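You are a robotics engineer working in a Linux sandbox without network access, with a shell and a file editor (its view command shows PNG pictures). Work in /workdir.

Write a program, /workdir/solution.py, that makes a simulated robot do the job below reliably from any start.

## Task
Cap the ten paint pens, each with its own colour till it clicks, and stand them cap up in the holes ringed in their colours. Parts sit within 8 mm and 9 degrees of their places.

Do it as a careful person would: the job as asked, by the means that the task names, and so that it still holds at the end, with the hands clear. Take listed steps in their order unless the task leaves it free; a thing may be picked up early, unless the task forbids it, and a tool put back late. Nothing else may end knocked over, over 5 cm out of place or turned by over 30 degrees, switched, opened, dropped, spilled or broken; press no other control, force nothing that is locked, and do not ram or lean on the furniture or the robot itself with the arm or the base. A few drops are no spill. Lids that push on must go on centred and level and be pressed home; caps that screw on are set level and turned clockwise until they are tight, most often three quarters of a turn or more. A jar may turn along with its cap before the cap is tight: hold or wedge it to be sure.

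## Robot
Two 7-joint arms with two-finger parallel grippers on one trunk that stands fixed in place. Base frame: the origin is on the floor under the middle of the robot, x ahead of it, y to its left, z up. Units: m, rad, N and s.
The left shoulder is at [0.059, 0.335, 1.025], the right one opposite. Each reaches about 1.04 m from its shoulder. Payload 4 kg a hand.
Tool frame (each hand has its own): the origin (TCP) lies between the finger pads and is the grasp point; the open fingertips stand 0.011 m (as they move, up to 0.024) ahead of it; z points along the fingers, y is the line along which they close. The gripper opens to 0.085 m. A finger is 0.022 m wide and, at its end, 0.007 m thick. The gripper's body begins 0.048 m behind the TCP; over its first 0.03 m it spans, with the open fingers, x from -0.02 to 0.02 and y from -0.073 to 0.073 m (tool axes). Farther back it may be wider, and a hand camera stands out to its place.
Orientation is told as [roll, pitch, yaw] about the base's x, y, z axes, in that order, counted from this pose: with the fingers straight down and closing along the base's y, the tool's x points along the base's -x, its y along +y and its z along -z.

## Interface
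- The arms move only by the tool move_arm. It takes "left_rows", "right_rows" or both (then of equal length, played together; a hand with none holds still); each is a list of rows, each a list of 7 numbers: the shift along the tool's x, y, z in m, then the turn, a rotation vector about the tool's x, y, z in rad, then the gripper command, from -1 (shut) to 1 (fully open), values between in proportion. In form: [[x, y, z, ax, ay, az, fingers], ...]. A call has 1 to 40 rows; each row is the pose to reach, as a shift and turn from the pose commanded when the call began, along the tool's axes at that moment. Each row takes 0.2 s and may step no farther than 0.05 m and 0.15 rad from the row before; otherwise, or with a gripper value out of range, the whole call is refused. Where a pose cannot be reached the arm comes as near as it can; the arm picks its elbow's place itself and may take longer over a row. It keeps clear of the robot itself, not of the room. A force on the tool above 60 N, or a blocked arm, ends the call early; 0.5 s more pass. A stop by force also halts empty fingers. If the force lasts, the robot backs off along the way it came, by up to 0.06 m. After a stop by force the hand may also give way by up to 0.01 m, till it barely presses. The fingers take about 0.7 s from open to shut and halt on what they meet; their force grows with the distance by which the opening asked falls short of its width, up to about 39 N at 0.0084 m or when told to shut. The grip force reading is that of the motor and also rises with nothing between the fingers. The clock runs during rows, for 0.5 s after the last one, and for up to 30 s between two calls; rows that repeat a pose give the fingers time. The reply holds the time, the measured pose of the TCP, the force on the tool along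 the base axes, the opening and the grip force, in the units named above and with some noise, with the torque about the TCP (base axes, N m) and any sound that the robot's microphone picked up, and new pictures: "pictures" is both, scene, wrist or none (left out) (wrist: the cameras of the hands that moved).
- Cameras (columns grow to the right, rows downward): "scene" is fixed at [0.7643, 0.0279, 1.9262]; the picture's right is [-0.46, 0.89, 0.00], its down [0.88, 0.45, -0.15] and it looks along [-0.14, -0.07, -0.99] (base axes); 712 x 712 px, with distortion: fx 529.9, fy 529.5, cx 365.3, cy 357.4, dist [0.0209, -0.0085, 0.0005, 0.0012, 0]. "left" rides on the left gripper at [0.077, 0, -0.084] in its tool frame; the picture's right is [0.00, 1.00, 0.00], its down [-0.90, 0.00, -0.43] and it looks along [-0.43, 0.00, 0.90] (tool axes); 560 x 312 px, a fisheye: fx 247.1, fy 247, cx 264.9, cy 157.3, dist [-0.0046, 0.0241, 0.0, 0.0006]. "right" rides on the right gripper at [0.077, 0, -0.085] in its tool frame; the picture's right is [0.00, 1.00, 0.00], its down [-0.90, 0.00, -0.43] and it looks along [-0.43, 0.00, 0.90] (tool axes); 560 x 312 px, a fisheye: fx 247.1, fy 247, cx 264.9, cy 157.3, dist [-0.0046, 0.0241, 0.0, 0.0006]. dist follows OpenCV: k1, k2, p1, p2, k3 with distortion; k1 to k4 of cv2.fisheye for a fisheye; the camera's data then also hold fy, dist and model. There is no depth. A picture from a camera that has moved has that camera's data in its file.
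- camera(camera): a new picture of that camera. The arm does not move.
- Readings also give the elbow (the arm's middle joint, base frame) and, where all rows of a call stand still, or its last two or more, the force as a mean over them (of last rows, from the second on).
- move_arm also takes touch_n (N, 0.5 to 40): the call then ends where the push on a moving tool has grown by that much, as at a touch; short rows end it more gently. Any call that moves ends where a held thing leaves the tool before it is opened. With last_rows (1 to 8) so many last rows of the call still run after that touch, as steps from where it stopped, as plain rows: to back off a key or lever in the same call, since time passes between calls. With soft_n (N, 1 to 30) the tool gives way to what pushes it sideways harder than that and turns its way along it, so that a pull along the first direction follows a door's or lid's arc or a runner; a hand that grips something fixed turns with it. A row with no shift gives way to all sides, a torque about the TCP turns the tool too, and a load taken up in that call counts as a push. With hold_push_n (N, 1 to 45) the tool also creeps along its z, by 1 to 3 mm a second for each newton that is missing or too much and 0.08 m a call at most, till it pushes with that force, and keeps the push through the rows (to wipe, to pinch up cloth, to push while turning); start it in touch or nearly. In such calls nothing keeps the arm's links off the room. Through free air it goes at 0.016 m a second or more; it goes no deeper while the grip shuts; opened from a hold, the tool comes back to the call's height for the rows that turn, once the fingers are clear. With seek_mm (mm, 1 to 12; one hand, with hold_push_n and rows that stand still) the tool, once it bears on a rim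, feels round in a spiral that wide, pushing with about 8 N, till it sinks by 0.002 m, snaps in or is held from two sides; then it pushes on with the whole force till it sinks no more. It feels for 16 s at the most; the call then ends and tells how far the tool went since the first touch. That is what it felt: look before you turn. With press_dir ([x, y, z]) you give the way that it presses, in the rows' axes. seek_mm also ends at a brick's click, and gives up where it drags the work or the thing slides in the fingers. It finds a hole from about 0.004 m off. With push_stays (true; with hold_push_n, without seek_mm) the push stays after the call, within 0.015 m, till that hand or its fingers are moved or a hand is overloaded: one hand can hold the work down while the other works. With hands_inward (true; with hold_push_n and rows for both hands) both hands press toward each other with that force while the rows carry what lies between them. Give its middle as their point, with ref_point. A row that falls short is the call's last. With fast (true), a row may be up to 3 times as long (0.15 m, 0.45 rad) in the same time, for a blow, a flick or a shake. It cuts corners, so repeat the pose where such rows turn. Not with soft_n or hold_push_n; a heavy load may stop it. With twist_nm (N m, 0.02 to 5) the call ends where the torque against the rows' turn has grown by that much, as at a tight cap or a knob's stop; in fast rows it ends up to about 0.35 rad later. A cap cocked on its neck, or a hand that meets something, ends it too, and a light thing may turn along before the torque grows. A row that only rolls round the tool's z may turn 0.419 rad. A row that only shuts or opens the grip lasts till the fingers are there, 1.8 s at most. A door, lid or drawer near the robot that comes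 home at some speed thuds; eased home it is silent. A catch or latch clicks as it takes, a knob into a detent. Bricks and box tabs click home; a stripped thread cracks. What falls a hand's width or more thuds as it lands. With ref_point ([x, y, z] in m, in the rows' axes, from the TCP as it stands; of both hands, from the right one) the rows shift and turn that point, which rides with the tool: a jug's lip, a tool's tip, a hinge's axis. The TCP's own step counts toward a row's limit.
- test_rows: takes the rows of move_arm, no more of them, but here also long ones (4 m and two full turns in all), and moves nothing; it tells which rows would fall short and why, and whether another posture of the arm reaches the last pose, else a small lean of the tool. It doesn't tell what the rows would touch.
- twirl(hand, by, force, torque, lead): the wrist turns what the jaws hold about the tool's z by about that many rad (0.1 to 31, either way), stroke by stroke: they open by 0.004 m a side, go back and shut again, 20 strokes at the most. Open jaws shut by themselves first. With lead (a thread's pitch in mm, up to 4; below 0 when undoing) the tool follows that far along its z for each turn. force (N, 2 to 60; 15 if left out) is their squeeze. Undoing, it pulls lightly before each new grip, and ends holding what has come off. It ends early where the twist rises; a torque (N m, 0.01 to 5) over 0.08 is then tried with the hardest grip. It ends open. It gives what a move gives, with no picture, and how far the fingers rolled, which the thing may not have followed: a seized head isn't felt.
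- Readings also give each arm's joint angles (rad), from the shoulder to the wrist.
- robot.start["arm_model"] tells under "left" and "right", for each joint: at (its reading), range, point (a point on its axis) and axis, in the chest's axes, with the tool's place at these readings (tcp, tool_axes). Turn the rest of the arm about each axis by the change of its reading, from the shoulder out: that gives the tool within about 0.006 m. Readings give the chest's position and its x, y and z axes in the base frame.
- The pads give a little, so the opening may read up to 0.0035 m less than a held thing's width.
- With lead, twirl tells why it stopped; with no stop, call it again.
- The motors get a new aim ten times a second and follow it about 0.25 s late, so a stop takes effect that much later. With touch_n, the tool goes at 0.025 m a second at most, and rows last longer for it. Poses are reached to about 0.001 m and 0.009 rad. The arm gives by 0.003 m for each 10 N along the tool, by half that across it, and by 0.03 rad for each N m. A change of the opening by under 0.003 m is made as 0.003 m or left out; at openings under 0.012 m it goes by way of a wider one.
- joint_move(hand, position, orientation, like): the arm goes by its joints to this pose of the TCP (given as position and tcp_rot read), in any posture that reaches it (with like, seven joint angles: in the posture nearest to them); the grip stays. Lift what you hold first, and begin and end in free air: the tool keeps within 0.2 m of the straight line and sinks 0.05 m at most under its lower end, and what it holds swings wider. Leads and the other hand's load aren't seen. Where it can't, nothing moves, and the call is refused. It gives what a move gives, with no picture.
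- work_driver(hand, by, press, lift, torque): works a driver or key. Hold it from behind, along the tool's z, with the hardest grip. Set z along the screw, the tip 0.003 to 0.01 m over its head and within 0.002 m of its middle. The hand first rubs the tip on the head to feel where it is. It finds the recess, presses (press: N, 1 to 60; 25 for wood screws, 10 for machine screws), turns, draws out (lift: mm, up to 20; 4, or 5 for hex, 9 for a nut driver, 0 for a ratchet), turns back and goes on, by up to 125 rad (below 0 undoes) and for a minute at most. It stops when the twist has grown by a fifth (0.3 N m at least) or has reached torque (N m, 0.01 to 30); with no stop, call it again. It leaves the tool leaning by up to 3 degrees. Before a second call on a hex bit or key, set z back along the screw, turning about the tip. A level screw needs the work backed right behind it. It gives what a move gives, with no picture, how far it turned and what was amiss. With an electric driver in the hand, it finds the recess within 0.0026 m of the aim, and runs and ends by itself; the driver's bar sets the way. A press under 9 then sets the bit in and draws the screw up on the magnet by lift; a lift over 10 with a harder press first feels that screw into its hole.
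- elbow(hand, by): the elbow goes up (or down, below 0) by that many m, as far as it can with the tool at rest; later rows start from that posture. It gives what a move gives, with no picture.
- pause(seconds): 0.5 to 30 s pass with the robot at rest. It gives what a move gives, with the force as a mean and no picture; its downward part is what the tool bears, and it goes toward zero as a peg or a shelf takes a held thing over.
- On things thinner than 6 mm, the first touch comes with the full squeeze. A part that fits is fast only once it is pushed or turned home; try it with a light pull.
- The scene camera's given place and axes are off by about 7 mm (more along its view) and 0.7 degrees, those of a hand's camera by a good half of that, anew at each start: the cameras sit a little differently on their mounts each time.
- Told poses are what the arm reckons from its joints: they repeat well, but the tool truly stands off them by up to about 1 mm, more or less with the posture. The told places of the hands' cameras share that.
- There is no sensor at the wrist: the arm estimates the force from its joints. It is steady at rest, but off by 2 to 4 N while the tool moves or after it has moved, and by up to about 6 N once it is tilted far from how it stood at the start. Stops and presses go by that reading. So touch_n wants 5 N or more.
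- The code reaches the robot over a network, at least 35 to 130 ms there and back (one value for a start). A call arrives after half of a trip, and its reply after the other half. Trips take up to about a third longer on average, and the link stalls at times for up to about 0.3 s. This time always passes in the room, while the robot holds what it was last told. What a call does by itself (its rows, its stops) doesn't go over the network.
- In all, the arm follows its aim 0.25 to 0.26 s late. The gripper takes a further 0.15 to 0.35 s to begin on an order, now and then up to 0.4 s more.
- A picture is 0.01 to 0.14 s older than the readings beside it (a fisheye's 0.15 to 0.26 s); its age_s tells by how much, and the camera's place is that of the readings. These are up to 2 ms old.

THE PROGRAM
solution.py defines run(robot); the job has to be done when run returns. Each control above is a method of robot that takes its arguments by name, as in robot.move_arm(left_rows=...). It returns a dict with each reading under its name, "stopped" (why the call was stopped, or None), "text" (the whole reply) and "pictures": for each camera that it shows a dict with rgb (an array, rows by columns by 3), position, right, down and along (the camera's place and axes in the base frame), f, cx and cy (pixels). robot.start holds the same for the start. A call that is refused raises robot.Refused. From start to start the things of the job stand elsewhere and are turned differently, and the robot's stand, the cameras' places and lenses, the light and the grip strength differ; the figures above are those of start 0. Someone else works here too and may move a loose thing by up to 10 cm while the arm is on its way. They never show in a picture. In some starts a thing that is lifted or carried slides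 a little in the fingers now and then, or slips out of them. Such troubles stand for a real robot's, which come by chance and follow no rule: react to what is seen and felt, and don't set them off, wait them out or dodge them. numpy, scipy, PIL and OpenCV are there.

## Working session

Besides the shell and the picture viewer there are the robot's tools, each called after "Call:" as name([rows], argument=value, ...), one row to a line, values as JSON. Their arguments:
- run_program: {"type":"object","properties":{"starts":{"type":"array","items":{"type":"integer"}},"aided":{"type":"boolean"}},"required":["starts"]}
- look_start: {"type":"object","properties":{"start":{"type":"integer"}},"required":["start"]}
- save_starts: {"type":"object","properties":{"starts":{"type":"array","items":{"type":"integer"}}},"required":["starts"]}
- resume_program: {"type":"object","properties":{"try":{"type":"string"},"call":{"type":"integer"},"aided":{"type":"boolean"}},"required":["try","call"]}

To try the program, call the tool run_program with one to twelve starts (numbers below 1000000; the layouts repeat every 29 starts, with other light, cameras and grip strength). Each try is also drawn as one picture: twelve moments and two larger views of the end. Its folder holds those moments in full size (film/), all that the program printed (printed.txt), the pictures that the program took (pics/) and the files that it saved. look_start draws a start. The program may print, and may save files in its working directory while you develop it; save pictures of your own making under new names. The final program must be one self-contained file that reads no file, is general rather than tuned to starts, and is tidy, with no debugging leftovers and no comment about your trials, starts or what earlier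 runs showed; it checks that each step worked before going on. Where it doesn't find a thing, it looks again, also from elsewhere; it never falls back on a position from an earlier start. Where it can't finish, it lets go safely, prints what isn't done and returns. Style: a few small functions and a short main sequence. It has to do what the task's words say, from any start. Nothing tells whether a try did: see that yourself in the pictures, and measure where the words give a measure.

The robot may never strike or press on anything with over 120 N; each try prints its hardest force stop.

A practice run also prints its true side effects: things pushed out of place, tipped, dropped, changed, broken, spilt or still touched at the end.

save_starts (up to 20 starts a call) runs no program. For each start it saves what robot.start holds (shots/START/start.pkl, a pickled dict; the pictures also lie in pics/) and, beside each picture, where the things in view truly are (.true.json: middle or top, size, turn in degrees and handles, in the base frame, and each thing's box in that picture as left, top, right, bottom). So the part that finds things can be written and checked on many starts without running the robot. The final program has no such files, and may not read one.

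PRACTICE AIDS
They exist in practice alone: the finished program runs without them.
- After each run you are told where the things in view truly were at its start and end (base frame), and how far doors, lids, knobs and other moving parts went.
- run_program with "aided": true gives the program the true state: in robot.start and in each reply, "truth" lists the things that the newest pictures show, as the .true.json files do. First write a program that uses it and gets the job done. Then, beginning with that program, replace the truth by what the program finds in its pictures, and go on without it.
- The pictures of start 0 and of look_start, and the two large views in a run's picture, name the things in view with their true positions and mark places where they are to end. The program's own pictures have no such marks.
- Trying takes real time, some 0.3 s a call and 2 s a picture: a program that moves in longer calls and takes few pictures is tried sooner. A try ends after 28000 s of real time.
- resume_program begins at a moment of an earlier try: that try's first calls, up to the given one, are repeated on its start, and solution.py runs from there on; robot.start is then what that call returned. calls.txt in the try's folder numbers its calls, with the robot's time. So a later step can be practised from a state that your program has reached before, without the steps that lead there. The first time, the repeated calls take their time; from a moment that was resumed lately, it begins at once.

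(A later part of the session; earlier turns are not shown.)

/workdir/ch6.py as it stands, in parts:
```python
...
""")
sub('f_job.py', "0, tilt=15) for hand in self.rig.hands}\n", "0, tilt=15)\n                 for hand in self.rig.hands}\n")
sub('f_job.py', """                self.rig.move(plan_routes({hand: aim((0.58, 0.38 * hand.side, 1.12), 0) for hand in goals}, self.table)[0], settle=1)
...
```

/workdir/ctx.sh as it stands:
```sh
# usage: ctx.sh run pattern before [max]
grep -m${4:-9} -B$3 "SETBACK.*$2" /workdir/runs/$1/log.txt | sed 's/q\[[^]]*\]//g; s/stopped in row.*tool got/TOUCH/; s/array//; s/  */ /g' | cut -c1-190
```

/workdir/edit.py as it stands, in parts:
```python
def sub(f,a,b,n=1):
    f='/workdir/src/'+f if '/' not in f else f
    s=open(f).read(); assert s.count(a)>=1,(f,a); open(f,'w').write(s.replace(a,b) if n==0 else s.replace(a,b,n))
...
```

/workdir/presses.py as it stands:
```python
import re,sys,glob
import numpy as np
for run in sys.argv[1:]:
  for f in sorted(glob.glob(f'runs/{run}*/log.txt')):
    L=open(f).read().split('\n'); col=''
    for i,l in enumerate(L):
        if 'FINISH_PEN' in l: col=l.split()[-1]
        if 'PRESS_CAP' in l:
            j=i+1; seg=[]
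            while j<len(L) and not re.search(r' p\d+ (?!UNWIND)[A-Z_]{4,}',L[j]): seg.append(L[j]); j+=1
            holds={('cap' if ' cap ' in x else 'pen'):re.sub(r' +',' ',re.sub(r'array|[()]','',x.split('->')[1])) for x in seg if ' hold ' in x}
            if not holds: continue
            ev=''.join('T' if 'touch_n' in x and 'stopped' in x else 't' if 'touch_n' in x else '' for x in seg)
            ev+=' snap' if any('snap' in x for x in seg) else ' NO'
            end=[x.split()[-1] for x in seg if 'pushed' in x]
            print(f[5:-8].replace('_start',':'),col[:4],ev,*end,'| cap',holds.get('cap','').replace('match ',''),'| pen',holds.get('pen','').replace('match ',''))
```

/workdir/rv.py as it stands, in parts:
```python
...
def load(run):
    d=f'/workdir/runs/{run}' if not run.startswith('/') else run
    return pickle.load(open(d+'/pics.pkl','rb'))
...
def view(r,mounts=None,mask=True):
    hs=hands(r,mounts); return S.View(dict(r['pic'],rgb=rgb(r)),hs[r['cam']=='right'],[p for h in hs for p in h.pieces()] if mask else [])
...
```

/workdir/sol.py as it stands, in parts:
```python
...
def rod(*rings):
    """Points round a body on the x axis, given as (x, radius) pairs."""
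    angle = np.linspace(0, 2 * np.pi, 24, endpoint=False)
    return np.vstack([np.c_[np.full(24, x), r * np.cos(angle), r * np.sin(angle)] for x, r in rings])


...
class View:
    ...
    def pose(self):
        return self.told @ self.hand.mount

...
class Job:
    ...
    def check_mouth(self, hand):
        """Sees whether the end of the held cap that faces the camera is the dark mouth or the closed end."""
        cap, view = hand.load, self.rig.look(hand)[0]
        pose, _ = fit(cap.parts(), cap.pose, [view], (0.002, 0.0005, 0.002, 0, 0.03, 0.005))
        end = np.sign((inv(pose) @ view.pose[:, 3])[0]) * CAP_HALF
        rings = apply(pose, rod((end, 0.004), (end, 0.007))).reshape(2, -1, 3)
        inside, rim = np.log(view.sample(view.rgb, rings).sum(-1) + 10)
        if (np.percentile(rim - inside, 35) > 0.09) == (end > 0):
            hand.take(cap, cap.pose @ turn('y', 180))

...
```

```bash
cd /workdir && python3 presses.py 013 014 015 016 017 020 > /tmp/pr.txt; wc -l /tmp/pr.txt; awk '{print $3,$4}' /tmp/pr.txt | sort | uniq -c; grep -v " T snap" /tmp/pr.txt | cut -c1-175; grep -B14 "pushed None end -14.5" runs/020_start112/log.txt | sed 's/q\[[^]]*\]//g; s/stopped in row.*tool got/TOUCH/; s/array//; s/  */ /g' | cut -c1-220
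```

```text
394 /tmp/pr.txt
     21 NO |
     13 T NO
    314 T snap
     11 TT snap
      6 TTT NO
      8 TTT snap
      6 TTt NO
     11 Tt NO
      4 t NO
013:0 yell TT snap -9.5 | cap  [ 11. 18.6 -174.2] 0.57 true [11.3, 16.6, -0.4], 120, 128 | pen  [ 9.8 26.9 -27.7] 0.77 true [10.9, 26.5, -0.1], 120, 120
013:12 gree TT snap -9.4 | cap  [-0.3 24.4 84.3] 0.69 true [ 0.4, 24.8, 0.3], 60, 58 | pen  [11.6 16.4 1.4] 0.56 true [11.6, 15.7, -0.2], 60, 58
013:12 teal Tt NO -8.5 | cap  [ 1.4 23.4 82.1] 0.85 true [-0.4, 24.2, -0. ], 60, 57 | pen  [12.4 15.6 0.8] 0.66 true [14.3, 15.7, 0.6], 60, 59
013:12 teal Tt NO -9.5 | cap  [ 0.9 24.6 82.9] 0.78 true [-0.7, 24.1, -0.1], 35, 31 | pen  [12.2 14. 1. ] 0.71 true [14.2, 14.3, -0.1], 30, 30
013:12 teal  NO | cap  [ 7.4 23.1 64.6] 0.82 true [-0.8, 21.7, 0.4], 74, 79 | pen  [12.7 15.3 1.3] 0.66 true [14.5, 15.5, 0.1], 75, 75
013:12 teal  NO | cap  [-0.1 23.1 84.7] 0.83 true [-0.1, 21.6, -0.3], 34, 35 | pen  [12.2 14.3 0.8] 0.67 true [13.9, 15. , -0.5], 45, 45
013:12 blac Tt NO -8.8 | cap  [ -9.3 19.7 -176.4] 0.84 true None | pen  [ 11.7 20.9 -19.2] 0.76 true [11.6, 21.6, 0. ], 120, 120
013:2 teal Tt NO -10.3 | cap  [ 0.9 24.2 84.1] 0.78 true [-0.6, 24.2, -0. ], 45, 42 | pen  [11.6 15.1 2.3] 0.62 true [13.8, 16.6, -0.7], 45, 43
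013:2 teal Tt NO -8.3 | cap  [ 0.8 22.9 85.2] 0.99 true [ 0. , 22.5, 0.3], 59, 60 | pen  [11.6 16.4 2.3] 0.57 true [13.5, 16.2, 0. ], 61, 60
013:2 teal TTt NO -10.1 | cap  [ 6. 25.2 68. ] 0.82 true [-0.6, 23.4, 0.1], 34, 15 | pen  [12.2 14.1 4.4] 0.58 true [14.3, 15.9, 0.4], 30, 29
013:2 teal t NO -10.2 | cap  [ 0.1 23.6 79.6] 0.84 true [-0.8, 21.8, -0.3], 63, 64 | pen  [11.4 16.6 2.1] 0.60 true [13.8, 15.9, 0.2], 77, 77
013:3 brow Tt NO -9.7 | cap  [-0. 22.6 85.4] 0.56 true None | pen  [ 1.8 13.7 -25.6] 0.63 true [-0.3, 18.4, -1. ], 60, 61
013:3 brow TTt NO -11.8 | cap  [ 0.2 20.8 85.1] 0.41 true None | pen  [ 3.5 8.5 -26.2] 0.65 true [-0.5, 18.6, -0.7], 53, 60
013:3 brow TTt NO -12.6 | cap  [ 2.9 13.6 79. ] 0.31 true None | pen  [ 2.7 6.5 -24.4] 0.58 true [-1.5, 18.8, -0.3], 30, 43
013:3 brow t NO -8.2 | cap  [-1.2 25. 70.1] 0.34 true None | pen  [ 2.1 6.6 -24.5] 0.57 true [-1. , 18.9, -1. ], 50, 60
013:3 pink T NO 30.5 | cap  [-12.4 20.1 -0.3] 0.96 true None | pen  [12. 14.4 -0.5] 0.65 true [13.3, 15. , -0.7], 90, 90
013:4 teal Tt NO -9.8 | cap  [-0.2 24.7 82.8] 0.78 true [-1.6, 24.3, 0.3], 60, 57 | pen  [10.8 16.4 2.3] 0.62 true [12.9, 15.6, 1.1], 60, 58
013:4 purp Tt NO -9.5 | cap  [-0.5 24.4 82.7] 0.75 true None | pen  [12. 17.2 0.8] 0.65 true [12.7, 16.1, 0.4], 60, 59
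013:4 purp TTt NO -11.7 | cap  [ 3.1 26.1 70.8] 0.78 true None | pen  [11.6 16.7 1.6] 0.67 true [12.7, 16.4, 0.2], 30, 29
013:4 purp Tt NO -8.1 | cap  [ 0. 24.1 78.4] 0.74 true None | pen  [11.6 15.8 0. ] 0.70 true [12.8, 16.2, 0.5], 46, 46
013:4 purp TTt NO -10.6 | cap  [ 4.2 25. 63.8] 0.71 true None | pen  [11.8 16.9 2. ] 0.62 true [12.7, 15.4, 0.2], 45, 43
013:8 purp TT snap -5.8 | cap  [ -9.1 17.8 -179.4] 0.76 true None | pen  [11.1 15.1 0.3] 0.52 true [12.2, 15.9, -0.2], 105, 105
013:8 teal TT snap -6.1 | cap  [ -1.2 21.2 -172. ] 0.81 true [-1.2, 19.2, -0. ], 106, 112 | pen  [10.5 15.7 -0.6] 0.64 true [12.7, 15.4, -0.2], 105, 105
013:8 red t NO -9.1 | cap  [-6.7 30.2 89.4] 0.47 true [-1.5, 23.8, 0.4], 60, 61 | pen  [12. 15. -1.1] 0.54 true [12.7, 15.8, 0.3], 60, 60
013:8 red Tt NO -11.9 | cap  [-9.5 33.7 92.8] 0.59 true [-1.9, 23.8, 0.1], 28, 33 | pen  [11.9 14.8 -0.6] 0.61 true [12.3, 15.3, 0.4], 29, 30
013:8 red T NO 12.9 | cap  [-14.1 38.4 91.9] 0.40 true [-2.7, 24.1, 0.1], 62, 60 | pen  [11.9 14.3 0.6] 0.53 true [12.8, 15.6, 0.4], 60, 59
013:8 red t NO -14.5 | cap  [-16.8 44.9 89. ] 0.42 true [-2.4, 24.2, 0.3], 51, 47 | pen  [12.1 15. 1. ] 0.54 true [12.4, 15.6, -0. ], 46, 44
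013:8 blue Tt NO -8.7 | cap  [-0.4 23.9 83.6] 1.00 true None | pen  [10.7 15. 0.7] 0.61 true [12. , 15.7, 0.2], 60, 58
013:9 red TT snap -17.6 | cap  [ -2.5 22.6 -173.7] 0.74 true [-2.5, 22.8, 0.2], 120, 124 | pen  [ 10.7 29.1 -31.7] 0.71 true [11.7, 28.6, -0.2], 120, 120
014:16 oran TTT snap -26.6 | cap  [-0.5 25.2 86.8] 0.76 true [-1.6, 25.3, -1. ], 60, 59 | pen  [ 9.7 21.7 -27.8] 0.67 true [10.6, 22. , -0.1], 60, 59
014:16 blue TT snap -18.1 | cap  [-1. 24.1 78.1] 0.59 true None | pen  [10.2 16.1 0.5] 0.65 true [11.8, 15.2, -0.3], 45, 44
014:2 brow TTT snap -15.5 | cap  [ 0.8 19.8 81.9] 0.69 true None | pen  [-3.6 16.2 0.2] 0.48 true [-2.5, 14.3, 0.1], 60, 60
014:2 oran TTT NO -16.9 | cap  [ -11.7 17.8 -173.1] 0.94 true [-11.3, 18.1, 0.3], 121, 122 | pen  [ 12.8 24.8 -22.9] 0.70 true [12.4, 23.5, 0.2], 120, 120
014:2 oran TTT NO -10.0 | cap  [ -10.4 18. -167.1] 0.89 true [-12. , 18.5, -0. ], 90, 95 | pen  [ 11.7 24.5 -23.6] 0.67 true [11.5, 23.3, 0. ], 90, 91
014:2 oran TT snap -10.8 | cap  [ -12.1 18.2 -168.5] 0.93 true [-11.7, 19.2, -0.3], 131, 134 | pen  [ 13. 25. -23.3] 0.69 true [12.5, 24.5, -0.4], 135, 135
014:8 red TTT snap -16.8 | cap  [ 0.5 23.8 84.9] 0.58 true [-0.4, 24.4, 0.5], 60, 60 | pen  [12.2 16.1 -2.1] 0.53 true [13.4, 16. , 0.7], 60, 61
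014:8 brow TTT snap -20.4 | cap  [ 0.2 23.9 85.1] 0.71 true None | pen  [ 12.5 25.5 -37.5] 0.49 true [10.1, 26. , 0.2], 60, 63
016:40 oran TTT snap -15.3 | cap  [ 0.4 21.1 81.4] 0.44 true [-0.9, 24.4, -0.3], 60, 58 | pen  [ 11.8 17.6 -10.2] 0.58 true [13.2, 17.3, 0.3], 60, 60
016:42 gree TT snap -11.1 | cap  [-0.1 22.4 83.4] 0.56 true [-1.5, 23.9, -0. ], 60, 60 | pen  [10.3 16.2 -0.5] 0.54 true [11.4, 16.1, 0. ], 60, 60
016:42 yell T NO 27.3 | cap  [ 0.1 25.6 56.2] 0.91 true [-0.4, 25.9, -0.4], 105, 75 | pen  [43.6 15.1 0.7] 0.55 true [44.6, 15.5, 0.3], 75, 75
016:42 yell T NO 30.2 | cap  [-0.1 25.4 56.4] 0.95 true [-0.1, 25.6, -0.4], 135, 45 | pen  [43.6 15.4 0.5] 0.72 true [44.4, 14.9, -0.1], 46, 45
016:42 yell  NO | cap  [ -0. 24.4 -93.4] 0.64 true [-0.1, 24.6, -0.1], 135, 137 | pen  [11.9 17.4 0.9] 0.57 true [12.9, 17.8, -0.1], 135, 134
016:42 yell  NO | cap  [ 1.1 32.4 -112.7] 0.40 true [ 0.3, 24.9, 0.2], 119, 139 | pen  [12.4 12.2 0.8] 0.67 true [13.7, 18. , 0.4], 127, 120
016:42 yell  NO | cap  [ 1.4 21.7 -94.9] 0.67 true [ 0.6, 23.6, -0.3], 135, 135 | pen  [13.9 1.5 14.4] 0.47 true [12.1, 16.9, -0.1], 135, 127
016:42 yell  NO | cap  [ 1.3 22.2 -95.2] 0.41 true [ 0. , 24.1, -0.9], 123, 120 | pen  [11.5 14.7 4.5] 0.51 true [12.1, 17.4, 0.4], 131, 129
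016:42 yell  NO | cap  [ 0.1 23.7 -94. ] 0.59 true [ 0.7, 24.2, -0.3], 137, 135 | pen  [15.8 1.8 7.5] 0.46 true [13. , 17.6, -0.1], 140, 134
016:42 yell  NO | cap  [ -0.5 24.1 -90.3] 0.64 true [ 0.3, 25.3, 0. ], 120, 120 | pen  [-1.4 13.1 4. ] 0.49 true [-2.2, 15.9, 0.4], 119, 117
016:42 yell  NO | cap  [ 0.7 24. -91.6] 0.79 true [ 0.9, 25. , -0. ], 105, 105 | pen  [-3. 11. -9.5] 0.54 true [-0.4, 12.7, -0. ], 137, 118
016:42 yell  NO | cap  [ 1.5 24.7 -93.5] 0.68 true [ 1.9, 24.8, 0.3], 137, 133 | pen  [ -1.3 12.5 -32.1] 0.60 true [ 0.3, 10.2, -1.2], 143, 142
016:47 gree  NO | cap  [ 6.7 24.7 -79.3] 0.81 true [ 6.5, 25.2, -0.6], 118, 119 | pen  [14.1 14. 3. ] 0.49 true [13.8, 15.6, -0.5], 120, 117
016:47 gree  NO | cap  [ 6.9 24.7 -79.2] 0.72 true [ 6.1, 25.6, -0.3], 136, 135 | pen  [13.9 15.4 2.2] 0.53 true [13.5, 15.3, -0.2], 139, 136
016:47 pink TTt NO -23.0 | cap  [ 0.9 23.5 84.4] 0.73 true None | pen  [11.6 17. 0.3] 0.70 true [13.1, 15.6, 0.1], 60, 59
016:47 pink TTT NO -19.6 | cap  [ 0.8 24.4 84.8] 0.70 true None | pen  [10.7 16.7 0.8] 0.73 true [13.3, 15.4, 0.3], 30, 30
016:47 pink TTT snap -23.1 | cap  [ 0.9 24.7 87.2] 0.98 true None | pen  [11.5 16.9 1. ] 0.66 true [12.9, 15. , -0.3], 60, 60
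016:47 gree T NO 31.2 | cap  [ 1.6 22.1 79.4] 0.45 true [-0.5, 23.9, -0.6], 121, 60 | pen  [11.5 18.7 0.8] 0.54 true [13.9, 17.3, -0.1], 60, 60
016:47 gree  NO | cap  [ 1.5 22.4 -100.8] 0.44 true [ 0.3, 24.4, -0.4], 131, 136 | pen  [13.2 16.3 2.2] 0.53 true [13.1, 17.5, 0.1], 136, 134
016:47 gree  NO | cap  [ 1.2 23. -102.3] 0.42 true [-0.5, 24.2, 0.5], 134, 135 | pen  [13.3 6.5 9.4] 0.41 true [12.8, 17.4, 1.3], 136, 133
016:47 gree  NO | cap  [ -0. 25.4 -95.1] 0.60 true [-0.5, 23.8, -0.1], 135, 135 | pen  [15.5 12.5 4.9] 0.49 true [13.6, 17.5, 0.8], 135, 132
016:47 gree  NO | cap  [ -0.1 25.1 -97.3] 0.64 true [-1.2, 24.5, -0.1], 106, 103 | pen  [14.1 11.3 4. ] 0.42 true [13.4, 18.1, 0.1], 113, 106
016:47 gree  NO | cap  [ -0.4 24.1 -94.9] 0.83 true [-0.2, 23.5, -0.1], 135, 135 | pen  [14.2 12.2 2.7] 0.58 true [12.7, 18.1, -0.6], 145, 136
016:47 gree  NO | cap  [ 3.4 22.2 -99.7] 0.49 true [-0.2, 24.4, -0.3], 135, 142 | pen  [-13.5 16.9 179.2] 0.62 true [-11.1, 16.9, -0.2], 135, 134
016:47 gree  NO | cap  [ 0.5 24. -97.5] 0.63 true [ 0.1, 25.2, -0. ], 129, 133 | pen  [ -14.2 14.1 -178.8] 0.45 true [-12.9, 17.9, -0.4], 140, 137
016:51 blac T NO 31.2 | cap  [-0.8 20.3 -0.4] 0.79 true None | pen  [ 9. 21.3 -27.3] 0.52 true [10.2, 22. , 0.3], 90, 90
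017:58 red T NO 30.4 | cap  [ -2.4 20.3 -178.2] 0.96 true [-2.5, 19.2, -0.1], 75, 106 | pen  [ 9.8 16.3 -0.7] 0.54 true [11.3, 15.2, -1.1], 105, 105
017:58 red TTT NO -16.0 | cap  [-2.3 15.5 10.8] 0.77 true [-2.7, 17.6, -0. ], 61, 55 | pen  [11. 16.5 -0.9] 0.65 true [10.8, 15.3, 1.5], 60, 60
017:59 blac T NO 28.1 | cap  [ 1.3 17.3 -13.2] 0.58 true None | pen  [12.3 13.3 0.8] 0.39 true [14.1, 14.7, 0.3], 90, 90
017:59 teal  NO | cap  [-10.3 18.1 7.2] 0.92 true [-9.7, 19.4, -0.8], 90, 86 | pen  [11.4 14.2 -0.9] 0.62 true [13.5, 16.3, 0.3], 90, 90
017:60 blac T NO 31.1 | cap  [ 0.4 19.9 -12.9] 0.74 true None | pen  [11.7 17.9 0.2] 0.56 true [13. , 18.2, 0.1], 90, 90
017:62 blac T NO 30.7 | cap  [ 1. 20.4 -5.1] 0.77 true None | pen  [ 8.4 22.1 -25.4] 0.47 true [ 8.6, 21.2, -0.1], 105, 105
017:63 brow TT snap -14.6 | cap  [ -3. 20. 179.8] 0.68 true None | pen  [ 9.2 25.2 -24.1] 0.64 true [ 9.1, 24.2, -2.1], 119, 120
017:65 blac TTT snap -21.6 | cap  [ 0.1 24.7 84.7] 0.53 true None | pen  [11.1 18.4 -6. ] 0.48 true [11.9, 17.5, 0.3], 60, 60
017:65 red  NO | cap  [ 4.3 21.5 -26.9] 0.76 true [ 3.8, 20.6, -0.4], 116, 116 | pen  [11.3 17.1 0. ] 0.52 true [11.5, 15.3, 0.2], 120, 119
017:65 red TTT NO -10.4 | cap  [ 4.1 19.5 -38.3] 0.68 true [ 3.9, 21.6, 0. ], 135, 136 | pen  [10.3 15.4 -0.5] 0.45 true [11.3, 15.9, -0.1], 136, 135
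017:65 red TTT NO -6.1 | cap  [ 4.3 20.8 -37.9] 0.59 true [ 3.4, 20.5, -0.5], 114, 120 | pen  [10.4 16.4 -1.7] 0.49 true [10.3, 16.4, 0.4], 122, 121
017:65 yell TT snap -10.3 | cap  [ 9.7 19.5 -172.2] 0.78 true [ 9.2, 18.3, 0.3], 121, 127 | pen  [ 10.3 23.8 -24.3] 0.85 true [11.3, 23.2, 0.2], 120, 120
020:104 red T NO 27.1 | cap  [ -0.6 19.1 178.3] 0.96 true [-0.4, 18.3, -0.3], 60, 120 | pen  [11.4 18.7 -3.3] 0.58 true [12.7, 17.9, -0.5], 120, 120
020:104 purp T NO 28.4 | cap  [ -0.2 18.2 178.6] 0.93 true None | pen  [11.2 17.6 -4.9] 0.47 true [12.8, 17.2, 0.3], 120, 120
020:111 blac T NO 30.6 | cap  [-1.4 19.9 -0.6] 0.83 true None | pen  [ 9.8 21.7 -30.7] 0.48 true [11.4, 21.7, 0.1], 90, 90
020:111 blue TT snap -7.2 | cap  [ 9. 22.3 -174.3] 0.79 true None | pen  [12. 15.9 -0.3] 0.72 true [13.1, 14.7, 0.5], 105, 105
020:112 purp TTT snap -14.5 | cap  [-1.4 16.8 85. ] 0.43 true None | pen  [13.5 19.2 -5.1] 0.52 true [14.2, 18. , -0.4], 45, 44
 680 361.2 c223 p60 mv 4 r* p[ 761.8 -482. 888. ] w16.4 F[ 0.1 -1.7 -0.3] 
 682 361.2 c224 p61 mouth [-1.8 24. 75.9]
 682 361.2 c224 p61 PRESS_CAP left right
 691 366.0 c226 p61 mv 19 l* p[ 729.8 36.8 1007.4] w14.8 F[-0.8 2.3 1.8] r* p[ 733.3 -101. 1016.8] w16.4 F[ 0.4 -0.5 -1. ] 
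 695 366.0 c228 p63 hold left pen [13.2 18.1 -6. ] -> [13.5 19.2 -5.1] match 0.52 true (([14.2, 18. , -0.4]), 45, 44)
 695 366.0 c228 p63 hold right cap [-1.8 24. 75.9] -> [-1.4 16.8 85. ] match 0.43 true None
 695 366.0 c228 p63 meet cost 1.1 roll 90 [-14.2 73.1 75.9] pen [ 731.9 13.4 1006.7 -100.5 46.1]
 700 369.3 c229 p63 mv 8 r* p[ 717.2 -63. 1087.9] w16.4 F[-0.6 0.5 -1.8] 
 705 372.2 c230 p63 mv 2 {'touch_n': 9} TOUCH l p[ 730.5 40.9 1003.2] w14.8 F[-1.3 2.9 1. ] r* p[ 724.1 -35.2 1058.8] w16.0 F[ 3. -0.1 -0.5] 
 709 374.4 c231 p63 mv 8 r* p[ 723.7 -34.5 1057.1] w16.0 F[ 1.3 -0.4 -0.7] 
 712 375.9 c232 p63 mv 1 {'touch_n': 9} TOUCH l p[732.9 47.1 997.9] w14.8 F[-4.2 3.3 -0.3] r* p[ 726.6 -28.3 1052.4] w16.0 F[ 1.7 -0.4 -0.1] 
 718 378.5 c233 p63 mv 10 r* p[ 725.9 -27.9 1050.7] w16.0 F[ 4.4 -0.2 0.2] 
 721 379.9 c234 p63 mv 1 {'touch_n': 9} TOUCH l p[734. 52.5 993. ] w14.8 F[-3.1 2. 0.6] r* p[ 727.6 -23. 1047.1] w16.0 F[ 2.5 -0.2 0.3] 
 728 382.9 c235 p63 mv 12 snap r* p[ 727.3 -22.4 1045.5] w16.0 F[ 2.5 -1. -0.1] 
 728 382.9 c235 p63 pushed None end -14.5
```

```bash
cd /workdir && cat > ch7.py <<'E'
from edit import *
sub('f_job.py', "rod((end, 0.004), (end, 0.007))", "rod((end, 0.0035), (end, 0.007))")
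sub('f_job.py', "        if (np.percentile(rim - inside, 35) > 0.09) == (end > 0):\n", "        hollow = np.percentile(rim, 40) - np.percentile(inside, 15) > 0.24\n        if hollow == (end > 0):\n")
E
python3 ch7.py && bash mk.sh && grep -n -A11 "def check_mouth" sol.py && cat > t64.py <<'E'
from rv import *
from numpy.linalg import inv
D=pickle.load(open('cache/mouth%s.pkl'%sys.argv[1],'rb')); last=None; bad=[]
for d in D:
    if d['run']!=last: L=load(d['run']); last=d['run']
    v=view(L[d['i']]); h=v.hand
    job=types.SimpleNamespace(rig=types.SimpleNamespace(look=lambda hand:[v]))
    S.Job.check_mouth(job,h)
    if h.load.pose[:3,0]@d['pose'][:3,0]<0: bad.append((d['run'],d['i'],d['colour']))
print(len(D),bad)
E
export OMP_NUM_THREADS=1; python3 t64.py 0 & python3 t64.py 1; wait; python3 mock.py 3 | tail -3
```

```text
1303:    def check_mouth(self, hand):
1304-        """Sees whether the end of the held cap that faces the camera is the dark mouth or the closed end."""
1305-        cap, view = hand.load, self.rig.look(hand)[0]
1306-        pose, _ = fit(cap.parts(), cap.pose, [view], (0.002, 0.0005, 0.002, 0, 0.03, 0.005))
1307-        end = np.sign((inv(pose) @ view.pose[:, 3])[0]) * CAP_HALF
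1308-        rings = apply(pose, rod((end, 0.0035), (end, 0.007))).reshape(2, -1, 3)
1309-        inside, rim = np.log(view.sample(view.rgb, rings).sum(-1) + 10)
1310-        hollow = np.percentile(rim, 40) - np.percentile(inside, 15) > 0.24
1311-        if hollow == (end > 0):
1312-            hand.take(cap, cap.pose @ turn('y', 180))
1313-
1314-    def cap_pen(self, pen, cap):
182 []
185 []
All ten pens are capped and stand in their holes.
```

```bash
cd /workdir && cp -r src src_v7 && cp sol.py solution.py && cp sol.py final_v7.py && python3 -c "import solution" && md5sum solution.py
```

```text
247d71fec3c2303e612968bb29810f85  solution.py
```

Call:
run_program(starts=[116,117,118,119,120,121,122,123], aided=false)

```text
start 116: the program ran to its end; ended at 840 s after 542 calls; force stops 0; side effects: none; picture: runs/021_start116/film.png
truly, at the start (base frame, m): pen stand middle [0.689, -0.026, 0.781], turned 40.0 degrees; red paint pen middle [0.673, 0.255, 0.781], turned -90.0 degrees; orange paint pen middle [0.673, -0.221, 0.781], turned -90.0 degrees; yellow paint pen middle [0.673, 0.323, 0.781], turned -90.0 degrees; green paint pen middle [0.673, 0.187, 0.781], turned -90.0 degrees; teal paint pen middle [0.673, -0.289, 0.781], turned -90.0 degrees; blue paint pen middle [0.673, -0.255, 0.781], turned -90.0 degrees; purple paint pen middle [0.673, 0.289, 0.781], turned -90.0 degrees; pink paint pen middle [0.673, -0.187, 0.781], turned -90.0 degrees; brown paint pen middle [0.673, -0.323, 0.781], turned -90.0 degrees; black paint pen middle [0.673, 0.221, 0.781], turned -90.0 degrees; red pen cap middle [0.609, -0.445, 0.768], turned 49.0 degrees; orange pen cap middle [0.75, -0.507, 0.768], turned 29.0 degrees; yellow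 pen cap middle [0.567, 0.359, 0.768], turned -147.0 degrees; green pen cap middle [0.783, -0.18, 0.768], turned -161.0 degrees; teal pen cap middle [0.565, 0.429, 0.768], turned 119.0 degrees
truly, at the end (base frame, m): pen stand middle [0.659, -0.022, 0.781], turned 39.0 degrees; red paint pen middle [0.583, -0.055, 0.834], turned -163.0 degrees; orange paint pen middle [0.618, -0.026, 0.834], turned -117.0 degrees; yellow paint pen middle [0.654, 0.004, 0.834], turned -158.0 degrees; green paint pen middle [0.69, 0.032, 0.834], turned -162.0 degrees; teal paint pen middle [0.724, 0.062, 0.834], turned -12.0 degrees; blue paint pen middle [0.595, -0.105, 0.834], turned -7.0 degrees; purple paint pen middle [0.63, -0.077, 0.834], turned 156.0 degrees; pink paint pen middle [0.666, -0.046, 0.834], turned -10.0 degrees; brown paint pen middle [0.701, -0.019, 0.834], turned -11.0 degrees; black paint pen middle [0.736, 0.013, 0.834], turned -32.0 degrees; red pen cap middle [0.583, -0.055, 0.885], turned 139.0 degrees; orange pen cap middle [0.618, -0.026, 0.885], turned -134.0 degrees; yellow pen cap middle [0.654, 0.004, 0.885], turned -114.0 degrees; green pen cap middle [0.69, 0.032, 0.885], turned -45.0 degrees; teal pen cap middle [0.724, 0.062, 0.885], turned 28.0 degrees
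Setback: the stand has been moved
Setback: the orange cap slipped from the right hand
All ten pens are capped and stand in their holes.

start 117: the program ran to its end; ended at 815 s after 523 calls; force stops 0; side effects: none; picture: runs/021_start117/film.png
truly, at the start (base frame, m): pen stand middle [0.643, -0.064, 0.781], turned -93.0 degrees; red paint pen middle [0.584, 0.174, 0.781], turned -91.0 degrees; orange paint pen middle [0.573, -0.271, 0.781], turned -90.0 degrees; yellow paint pen middle [0.586, 0.242, 0.781], turned -91.0 degrees; green paint pen middle [0.583, 0.106, 0.781], turned -91.0 degrees; teal paint pen middle [0.573, -0.339, 0.781], turned -90.0 degrees; blue paint pen middle [0.573, -0.305, 0.781], turned -90.0 degrees; purple paint pen middle [0.585, 0.208, 0.781], turned -91.0 degrees; pink paint pen middle [0.573, -0.237, 0.781], turned -90.0 degrees; brown paint pen middle [0.573, -0.373, 0.781], turned -90.0 degrees; black paint pen middle [0.583, 0.14, 0.781], turned -91.0 degrees; red pen cap middle [0.711, -0.443, 0.768], turned 147.0 degrees; orange pen cap middle [0.471, -0.417, 0.768], turned 1.0 degrees; yellow pen cap middle [0.473, 0.255, 0.768], turned -5.0 degrees; green pen cap middle [0.676, -0.296, 0.768], turned 178.0 degrees; teal pen cap middle [0.636, 0.31, 0.774], turned 124.0 degrees
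truly, at the end (base frame, m): pen stand middle [0.643, -0.064, 0.781], turned -93.0 degrees; red paint pen middle [0.672, 0.015, 0.834], turned -142.0 degrees; orange paint pen middle [0.669, -0.031, 0.834], turned -127.0 degrees; yellow paint pen middle [0.667, -0.077, 0.834], turned -36.0 degrees; green paint pen middle [0.664, -0.123, 0.834], turned -144.0 degrees; teal paint pen middle [0.661, -0.169, 0.834], turned -31.0 degrees; blue paint pen middle [0.627, 0.04, 0.834], turned 28.0 degrees; purple paint pen middle [0.624, -0.007, 0.834], turned -141.0 degrees; pink paint pen middle [0.621, -0.053, 0.834], turned 6.0 degrees; brown paint pen middle [0.62, -0.099, 0.834], turned -21.0 degrees; black paint pen middle [0.616, -0.144, 0.834], turned -58.0 degrees; red pen cap middle [0.672, 0.015, 0.885], turned 125.0 degrees; orange pen cap middle [0.669, -0.031, 0.885], turned 160.0 degrees; yellow pen cap middle [0.667, -0.077, 0.885], turned 82.0 degrees; green pen cap middle [0.664, -0.123, 0.885], turned -53.0 degrees; teal pen cap middle [0.661, -0.169, 0.885], turned 46.0 degrees
All ten pens are capped and stand in their holes.

start 118: the program ran to its end; ended at 882 s after 558 calls; force stops 0; side effects: none; picture: runs/021_start118/film.png
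truly, at the start (base frame, m): pen stand middle [0.706, -0.013, 0.783], turned 144.0 degrees; red paint pen middle [0.673, 0.205, 0.781], turned -90.0 degrees; orange paint pen middle [0.673, -0.271, 0.781], turned -90.0 degrees; yellow paint pen middle [0.673, 0.273, 0.781], turned -90.0 degrees; green paint pen middle [0.673, 0.137, 0.781], turned -90.0 degrees; teal paint pen middle [0.673, -0.339, 0.781], turned -90.0 degrees; blue paint pen middle [0.673, -0.305, 0.781], turned -90.0 degrees; purple paint pen middle [0.673, 0.239, 0.781], turned -90.0 degrees; pink paint pen middle [0.673, -0.237, 0.781], turned -90.0 degrees; brown paint pen middle [0.673, -0.373, 0.781], turned -90.0 degrees; black paint pen middle [0.673, 0.171, 0.781], turned -90.0 degrees; red pen cap middle [0.576, -0.332, 0.768], turned -1.0 degrees; orange pen cap middle [0.568, -0.475, 0.768], turned 166.0 degrees; yellow pen cap middle [0.776, 0.249, 0.768], turned 179.0 degrees; green pen cap middle [0.749, -0.485, 0.768], turned 93.0 degrees; teal pen cap middle [0.611, 0.313, 0.786], turned -90.0 degrees
truly, at the end (base frame, m): pen stand middle [0.706, -0.013, 0.783], turned 144.0 degrees; red paint pen middle [0.757, -0.079, 0.836], turned -159.0 degrees; orange paint pen middle [0.72, -0.051, 0.836], turned -107.0 degrees; yellow paint pen middle [0.683, -0.026, 0.835], turned -90.0 degrees; green paint pen middle [0.645, 0.003, 0.835], turned -148.0 degrees; teal paint pen middle [0.608, 0.029, 0.834], turned -75.0 degrees; blue paint pen middle [0.801, -0.056, 0.837], turned -49.0 degrees; purple paint pen middle [0.765, -0.029, 0.836], turned -150.0 degrees; pink paint pen middle [0.728, -0.001, 0.836], turned -28.0 degrees; brown paint pen middle [0.691, 0.027, 0.835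], turned -25.0 degrees; black paint pen middle [0.654, 0.053, 0.835], turned -55.0 degrees; red pen cap middle [0.756, -0.079, 0.887], turned 75.0 degrees; orange pen cap middle [0.719, -0.051, 0.886], turned 120.0 degrees; yellow pen cap middle [0.682, -0.026, 0.886], turned 49.0 degrees; green pen cap middle [0.644, 0.003, 0.885], turned 122.0 degrees; teal pen cap middle [0.608, 0.029, 0.885], turned -166.0 degrees
Setback: the purple cap was missed
All ten pens are capped and stand in their holes.

start 119: the program ran to its end; ended at 806 s after 506 calls; force stops 0; side effects: none; picture: runs/021_start119/film.png
truly, at the start (base frame, m): pen stand middle [0.618, -0.005, 0.783], turned -21.0 degrees; red paint pen middle [0.551, 0.243, 0.781], turned -90.0 degrees; orange paint pen middle [0.573, -0.221, 0.781], turned -90.0 degrees; yellow paint pen middle [0.551, 0.311, 0.781], turned -90.0 degrees; green paint pen middle [0.551, 0.175, 0.781], turned -90.0 degrees; teal paint pen middle [0.573, -0.289, 0.781], turned -90.0 degrees; blue paint pen middle [0.573, -0.255, 0.781], turned -90.0 degrees; purple paint pen middle [0.551, 0.277, 0.781], turned -90.0 degrees; pink paint pen middle [0.573, -0.187, 0.781], turned -90.0 degrees; brown paint pen middle [0.573, -0.323, 0.781], turned -90.0 degrees; black paint pen middle [0.551, 0.209, 0.781], turned -90.0 degrees; red pen cap middle [0.476, -0.367, 0.768], turned 0.0 degrees; orange pen cap middle [0.709, -0.315, 0.768], turned -174.0 degrees; yellow pen cap middle [0.561, 0.388, 0.774], turned -45.0 degrees; green pen cap middle [0.556, -0.36, 0.774], turned 12.0 degrees; teal pen cap middle [0.483, 0.433, 0.768], turned -96.0 degrees
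truly, at the end (base frame, m): pen stand middle [0.618, -0.005, 0.783], turned -21.0 degrees; red paint pen middle [0.55, 0.045, 0.835], turned -74.0 degrees; orange paint pen middle [0.593, 0.029, 0.835], turned -102.0 degrees; yellow paint pen middle [0.636, 0.012, 0.836], turned -39.0 degrees; green paint pen middle [0.68, -0.004, 0.836], turned -130.0 degrees; teal paint pen middle [0.722, -0.02, 0.837], turned -8.0 degrees; blue paint pen middle [0.513, 0.01, 0.834], turned -30.0 degrees; purple paint pen middle [0.555, -0.006, 0.835], turned -104.0 degrees; pink paint pen middle [0.598, -0.023, 0.835], turned -4.0 degrees; brown paint pen middle [0.642, -0.039, 0.836], turned 17.0 degrees; black paint pen middle [0.685, -0.056, 0.836], turned -42.0 degrees; red pen cap middle [0.549, 0.045, 0.885], turned -179.0 degrees; orange pen cap middle [0.592, 0.029, 0.886], turned -18.0 degrees; yellow pen cap middle [0.635, 0.012, 0.887], turned -142.0 degrees; green pen cap middle [0.679, -0.004, 0.887], turned 138.0 degrees; teal pen cap middle [0.721, -0.021, 0.888], turned -107.0 degrees
Setback: the brown cap did not click; it stopped -29 mm short
All ten pens are capped and stand in their holes.

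start 120: the program ran to its end; ended at 745 s after 492 calls; force stops 0; side effects: none; picture: runs/021_start120/film.png
truly, at the start (base frame, m): pen stand middle [0.636, -0.036, 0.781], turned 3.0 degrees; red paint pen middle [0.604, 0.296, 0.781], turned -90.0 degrees; orange paint pen middle [0.629, -0.199, 0.781], turned -84.0 degrees; yellow paint pen middle [0.604, 0.364, 0.781], turned -90.0 degrees; green paint pen middle [0.605, 0.228, 0.781], turned -90.0 degrees; teal paint pen middle [0.636, -0.267, 0.781], turned -84.0 degrees; blue paint pen middle [0.633, -0.233, 0.781], turned -84.0 degrees; purple paint pen middle [0.604, 0.33, 0.781], turned -90.0 degrees; pink paint pen middle [0.625, -0.165, 0.781], turned -84.0 degrees; brown paint pen middle [0.64, -0.301, 0.781], turned -84.0 degrees; black paint pen middle [0.605, 0.262, 0.781], turned -90.0 degrees; red pen cap middle [0.525, -0.224, 0.768], turned -7.0 degrees; orange pen cap middle [0.595, -0.489, 0.768], turned -121.0 degrees; yellow pen cap middle [0.678, 0.436, 0.774], turned -16.0 degrees; green pen cap middle [0.717, -0.366, 0.774], turned -13.0 degrees; teal pen cap middle [0.542, 0.403, 0.786], turned -90.0 degrees
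truly, at the end (base frame, m): pen stand middle [0.636, -0.036, 0.781], turned 3.0 degrees; red paint pen middle [0.553, -0.017, 0.834], turned -105.0 degrees; orange paint pen middle [0.6, -0.014, 0.834], turned -90.0 degrees; yellow paint pen middle [0.647, -0.013, 0.834], turned -57.0 degrees; green paint pen middle [0.692, -0.009, 0.834], turned -134.0 degrees; teal paint pen middle [0.739, -0.008, 0.834], turned -9.0 degrees; blue paint pen middle [0.536, -0.065, 0.834], turned 13.0 degrees; purple paint pen middle [0.579, -0.062, 0.834], turned -118.0 degrees; pink paint pen middle [0.627, -0.059, 0.834], turned 4.0 degrees; brown paint pen middle [0.671, -0.056, 0.834], turned -124.0 degrees; black paint pen middle [0.719, -0.055, 0.834], turned -15.0 degrees; red pen cap middle [0.553, -0.017, 0.885], turned 165.0 degrees; orange pen cap middle [0.6, -0.014, 0.885], turned -10.0 degrees; yellow pen cap middle [0.647, -0.013, 0.885], turned -128.0 degrees; green pen cap middle [0.692, -0.009, 0.885], turned -61.0 degrees; teal pen cap middle [0.739, -0.008, 0.885], turned -86.0 degrees
All ten pens are capped and stand in their holes.

start 121: the program ran to its end; ended at 848 s after 555 calls; force stops 0; side effects: none; picture: runs/021_start121/film.png
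truly, at the start (base frame, m): pen stand middle [0.633, -0.002, 0.781], turned -118.0 degrees; red paint pen middle [0.623, 0.255, 0.781], turned -90.0 degrees; orange paint pen middle [0.633, -0.217, 0.781], turned -90.0 degrees; yellow paint pen middle [0.623, 0.323, 0.781], turned -90.0 degrees; green paint pen middle [0.623, 0.187, 0.781], turned -90.0 degrees; teal paint pen middle [0.633, -0.285, 0.781], turned -90.0 degrees; blue paint pen middle [0.633, -0.251, 0.781], turned -90.0 degrees; purple paint pen middle [0.623, 0.289, 0.781], turned -90.0 degrees; pink paint pen middle [0.633, -0.183, 0.781], turned -90.0 degrees; brown paint pen middle [0.633, -0.319, 0.781], turned -90.0 degrees; black paint pen middle [0.623, 0.221, 0.781], turned -90.0 degrees; red pen cap middle [0.603, -0.365, 0.774], turned -177.0 degrees; orange pen cap middle [0.648, -0.349, 0.774], turned -152.0 degrees; yellow pen cap middle [0.625, 0.363, 0.786], turned -90.0 degrees; green pen cap middle [0.588, -0.437, 0.768], turned -93.0 degrees; teal pen cap middle [0.583, 0.361, 0.774], turned -55.0 degrees
truly, at the end (base frame, m): pen stand middle [0.633, -0.002, 0.781], turned -118.0 degrees; red paint pen middle [0.691, 0.058, 0.834], turned -151.0 degrees; orange paint pen middle [0.67, 0.018, 0.834], turned -165.0 degrees; yellow paint pen middle [0.649, -0.022, 0.834], turned -40.0 degrees; green paint pen middle [0.626, -0.064, 0.834], turned 172.0 degrees; teal paint pen middle [0.606, -0.104, 0.834], turned -1.0 degrees; blue paint pen middle [0.66, 0.101, 0.834], turned -11.0 degrees; purple paint pen middle [0.639, 0.059, 0.834], turned -167.0 degrees; pink paint pen middle [0.618, 0.019, 0.834], turned -5.0 degrees; brown paint pen middle [0.597, -0.022, 0.834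], turned -175.0 degrees; black paint pen middle [0.575, -0.062, 0.834], turned -20.0 degrees; red pen cap middle [0.691, 0.058, 0.885], turned -59.0 degrees; orange pen cap middle [0.67, 0.018, 0.885], turned -81.0 degrees; yellow pen cap middle [0.649, -0.022, 0.885], turned -172.0 degrees; green pen cap middle [0.626, -0.064, 0.885], turned 60.0 degrees; teal pen cap middle [0.606, -0.104, 0.885], turned -98.0 degrees
Setback: the left hand did not get to its goal (stopped in row 8 (right hand): the held thing left the tool; the commanded pose is now the measured one)
Setback: the brown cap slipped from the right hand
All ten pens are capped and stand in their holes.

start 122: the program ran to its end; ended at 1087 s after 648 calls; force stops 0; side effects: pen teal cap on the floor; picture: runs/021_start122/film.png
truly, at the start (base frame, m): pen stand middle [0.609, -0.042, 0.781], turned -66.0 degrees; red paint pen middle [0.573, 0.205, 0.781], turned -90.0 degrees; orange paint pen middle [0.582, -0.27, 0.781], turned -86.0 degrees; yellow paint pen middle [0.573, 0.273, 0.781], turned -90.0 degrees; green paint pen middle [0.573, 0.137, 0.781], turned -90.0 degrees; teal paint pen middle [0.587, -0.338, 0.781], turned -86.0 degrees; blue paint pen middle [0.585, -0.304, 0.781], turned -86.0 degrees; purple paint pen middle [0.573, 0.239, 0.781], turned -90.0 degrees; pink paint pen middle [0.58, -0.236, 0.781], turned -86.0 degrees; brown paint pen middle [0.589, -0.372, 0.781], turned -86.0 degrees; black paint pen middle [0.573, 0.171, 0.781], turned -90.0 degrees; red pen cap middle [0.672, -0.41, 0.786], turned -163.0 degrees; orange pen cap middle [0.622, -0.404, 0.774], turned -86.0 degrees; yellow pen cap middle [0.511, 0.349, 0.774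], turned -73.0 degrees; green pen cap middle [0.473, -0.358, 0.768], turned 174.0 degrees; teal pen cap middle [0.475, 0.109, 0.768], turned 17.0 degrees
truly, at the end (base frame, m): pen stand middle [0.609, -0.042, 0.781], turned -66.0 degrees; red paint pen middle [0.597, 0.041, 0.834], turned -149.0 degrees; orange paint pen middle [0.615, 0.0, 0.834], turned -120.0 degrees; yellow paint pen middle [0.635, -0.044, 0.834], turned -3.0 degrees; green paint pen middle [0.654, -0.084, 0.834], turned -139.0 degrees; teal paint pen middle [0.655, 0.535, 0.768], turned 70.0 degrees; blue paint pen middle [0.546, 0.043, 0.834], turned -26.0 degrees; purple paint pen middle [0.565, 0.002, 0.834], turned -136.0 degrees; pink paint pen middle [0.584, -0.041, 0.834], turned -5.0 degrees; brown paint pen middle [0.601, -0.083, 0.834], turned -104.0 degrees; black paint pen middle [0.622, -0.126, 0.834], turned -48.0 degrees; red pen cap middle [0.597, 0.041, 0.885], turned -119.0 degrees; orange pen cap middle [0.615, 0.0, 0.885], turned -11.0 degrees; yellow pen cap middle [0.635, -0.044, 0.885], turned -113.0 degrees; green pen cap middle [0.654, -0.084, 0.885], turned 138.0 degrees; blue pen cap middle [0.546, 0.043, 0.885], turned 73.0 degrees
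Setback: the teal cap was missed
Setback: the teal cap is not to be seen
Setback: the teal cap is not to be seen
Setback: the teal cap is not to be seen
Setback: the teal cap is not to be seen
Not done: teal

start 123: the program ran to its end; ended at 862 s after 549 calls; force stops 0; side effects: none; picture: runs/021_start123/film.png
truly, at the start (base frame, m): pen stand middle [0.697, -0.04, 0.781], turned 99.0 degrees; red paint pen middle [0.623, 0.205, 0.781], turned -90.0 degrees; orange paint pen middle [0.623, -0.271, 0.781], turned -90.0 degrees; yellow paint pen middle [0.623, 0.273, 0.781], turned -90.0 degrees; green paint pen middle [0.623, 0.137, 0.781], turned -90.0 degrees; teal paint pen middle [0.623, -0.339, 0.781], turned -90.0 degrees; blue paint pen middle [0.623, -0.305, 0.781], turned -90.0 degrees; purple paint pen middle [0.623, 0.239, 0.781], turned -90.0 degrees; pink paint pen middle [0.623, -0.237, 0.781], turned -90.0 degrees; brown paint pen middle [0.623, -0.373, 0.781], turned -90.0 degrees; black paint pen middle [0.623, 0.171, 0.781], turned -90.0 degrees; red pen cap middle [0.512, -0.304, 0.768], turned 176.0 degrees; orange pen cap middle [0.751, -0.488, 0.768], turned -20.0 degrees; yellow pen cap middle [0.642, 0.353, 0.775], turned -47.0 degrees; green pen cap middle [0.525, -0.377, 0.768], turned -3.0 degrees; teal pen cap middle [0.524, 0.151, 0.768], turned 5.0 degrees
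truly, at the end (base frame, m): pen stand middle [0.697, -0.04, 0.781], turned 99.0 degrees; red paint pen middle [0.687, -0.123, 0.834], turned -159.0 degrees; orange paint pen middle [0.681, -0.078, 0.834], turned -82.0 degrees; yellow paint pen middle [0.673, -0.034, 0.834], turned -61.0 degrees; green paint pen middle [0.666, 0.012, 0.834], turned -123.0 degrees; teal paint pen middle [0.659, 0.058, 0.834], turned -42.0 degrees; blue paint pen middle [0.736, -0.139, 0.834], turned -7.0 degrees; purple paint pen middle [0.729, -0.093, 0.834], turned -126.0 degrees; pink paint pen middle [0.722, -0.048, 0.834], turned -20.0 degrees; brown paint pen middle [0.715, -0.003, 0.834], turned -15.0 degrees; black paint pen middle [0.708, 0.042, 0.834], turned -51.0 degrees; red pen cap middle [0.687, -0.123, 0.885], turned 45.0 degrees; orange pen cap middle [0.681, -0.078, 0.885], turned 7.0 degrees; yellow pen cap middle [0.673, -0.034, 0.885], turned 64.0 degrees; green pen cap middle [0.666, 0.012, 0.885], turned 123.0 degrees; teal pen cap middle [0.659, 0.058, 0.885], turned 72.0 degrees
Setback: the orange capped pen missed its hole
Setback: the orange capped pen missed its hole
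Setback: the teal cap did not click; it stopped -13 mm short
All ten pens are capped and stand in their holes.
```

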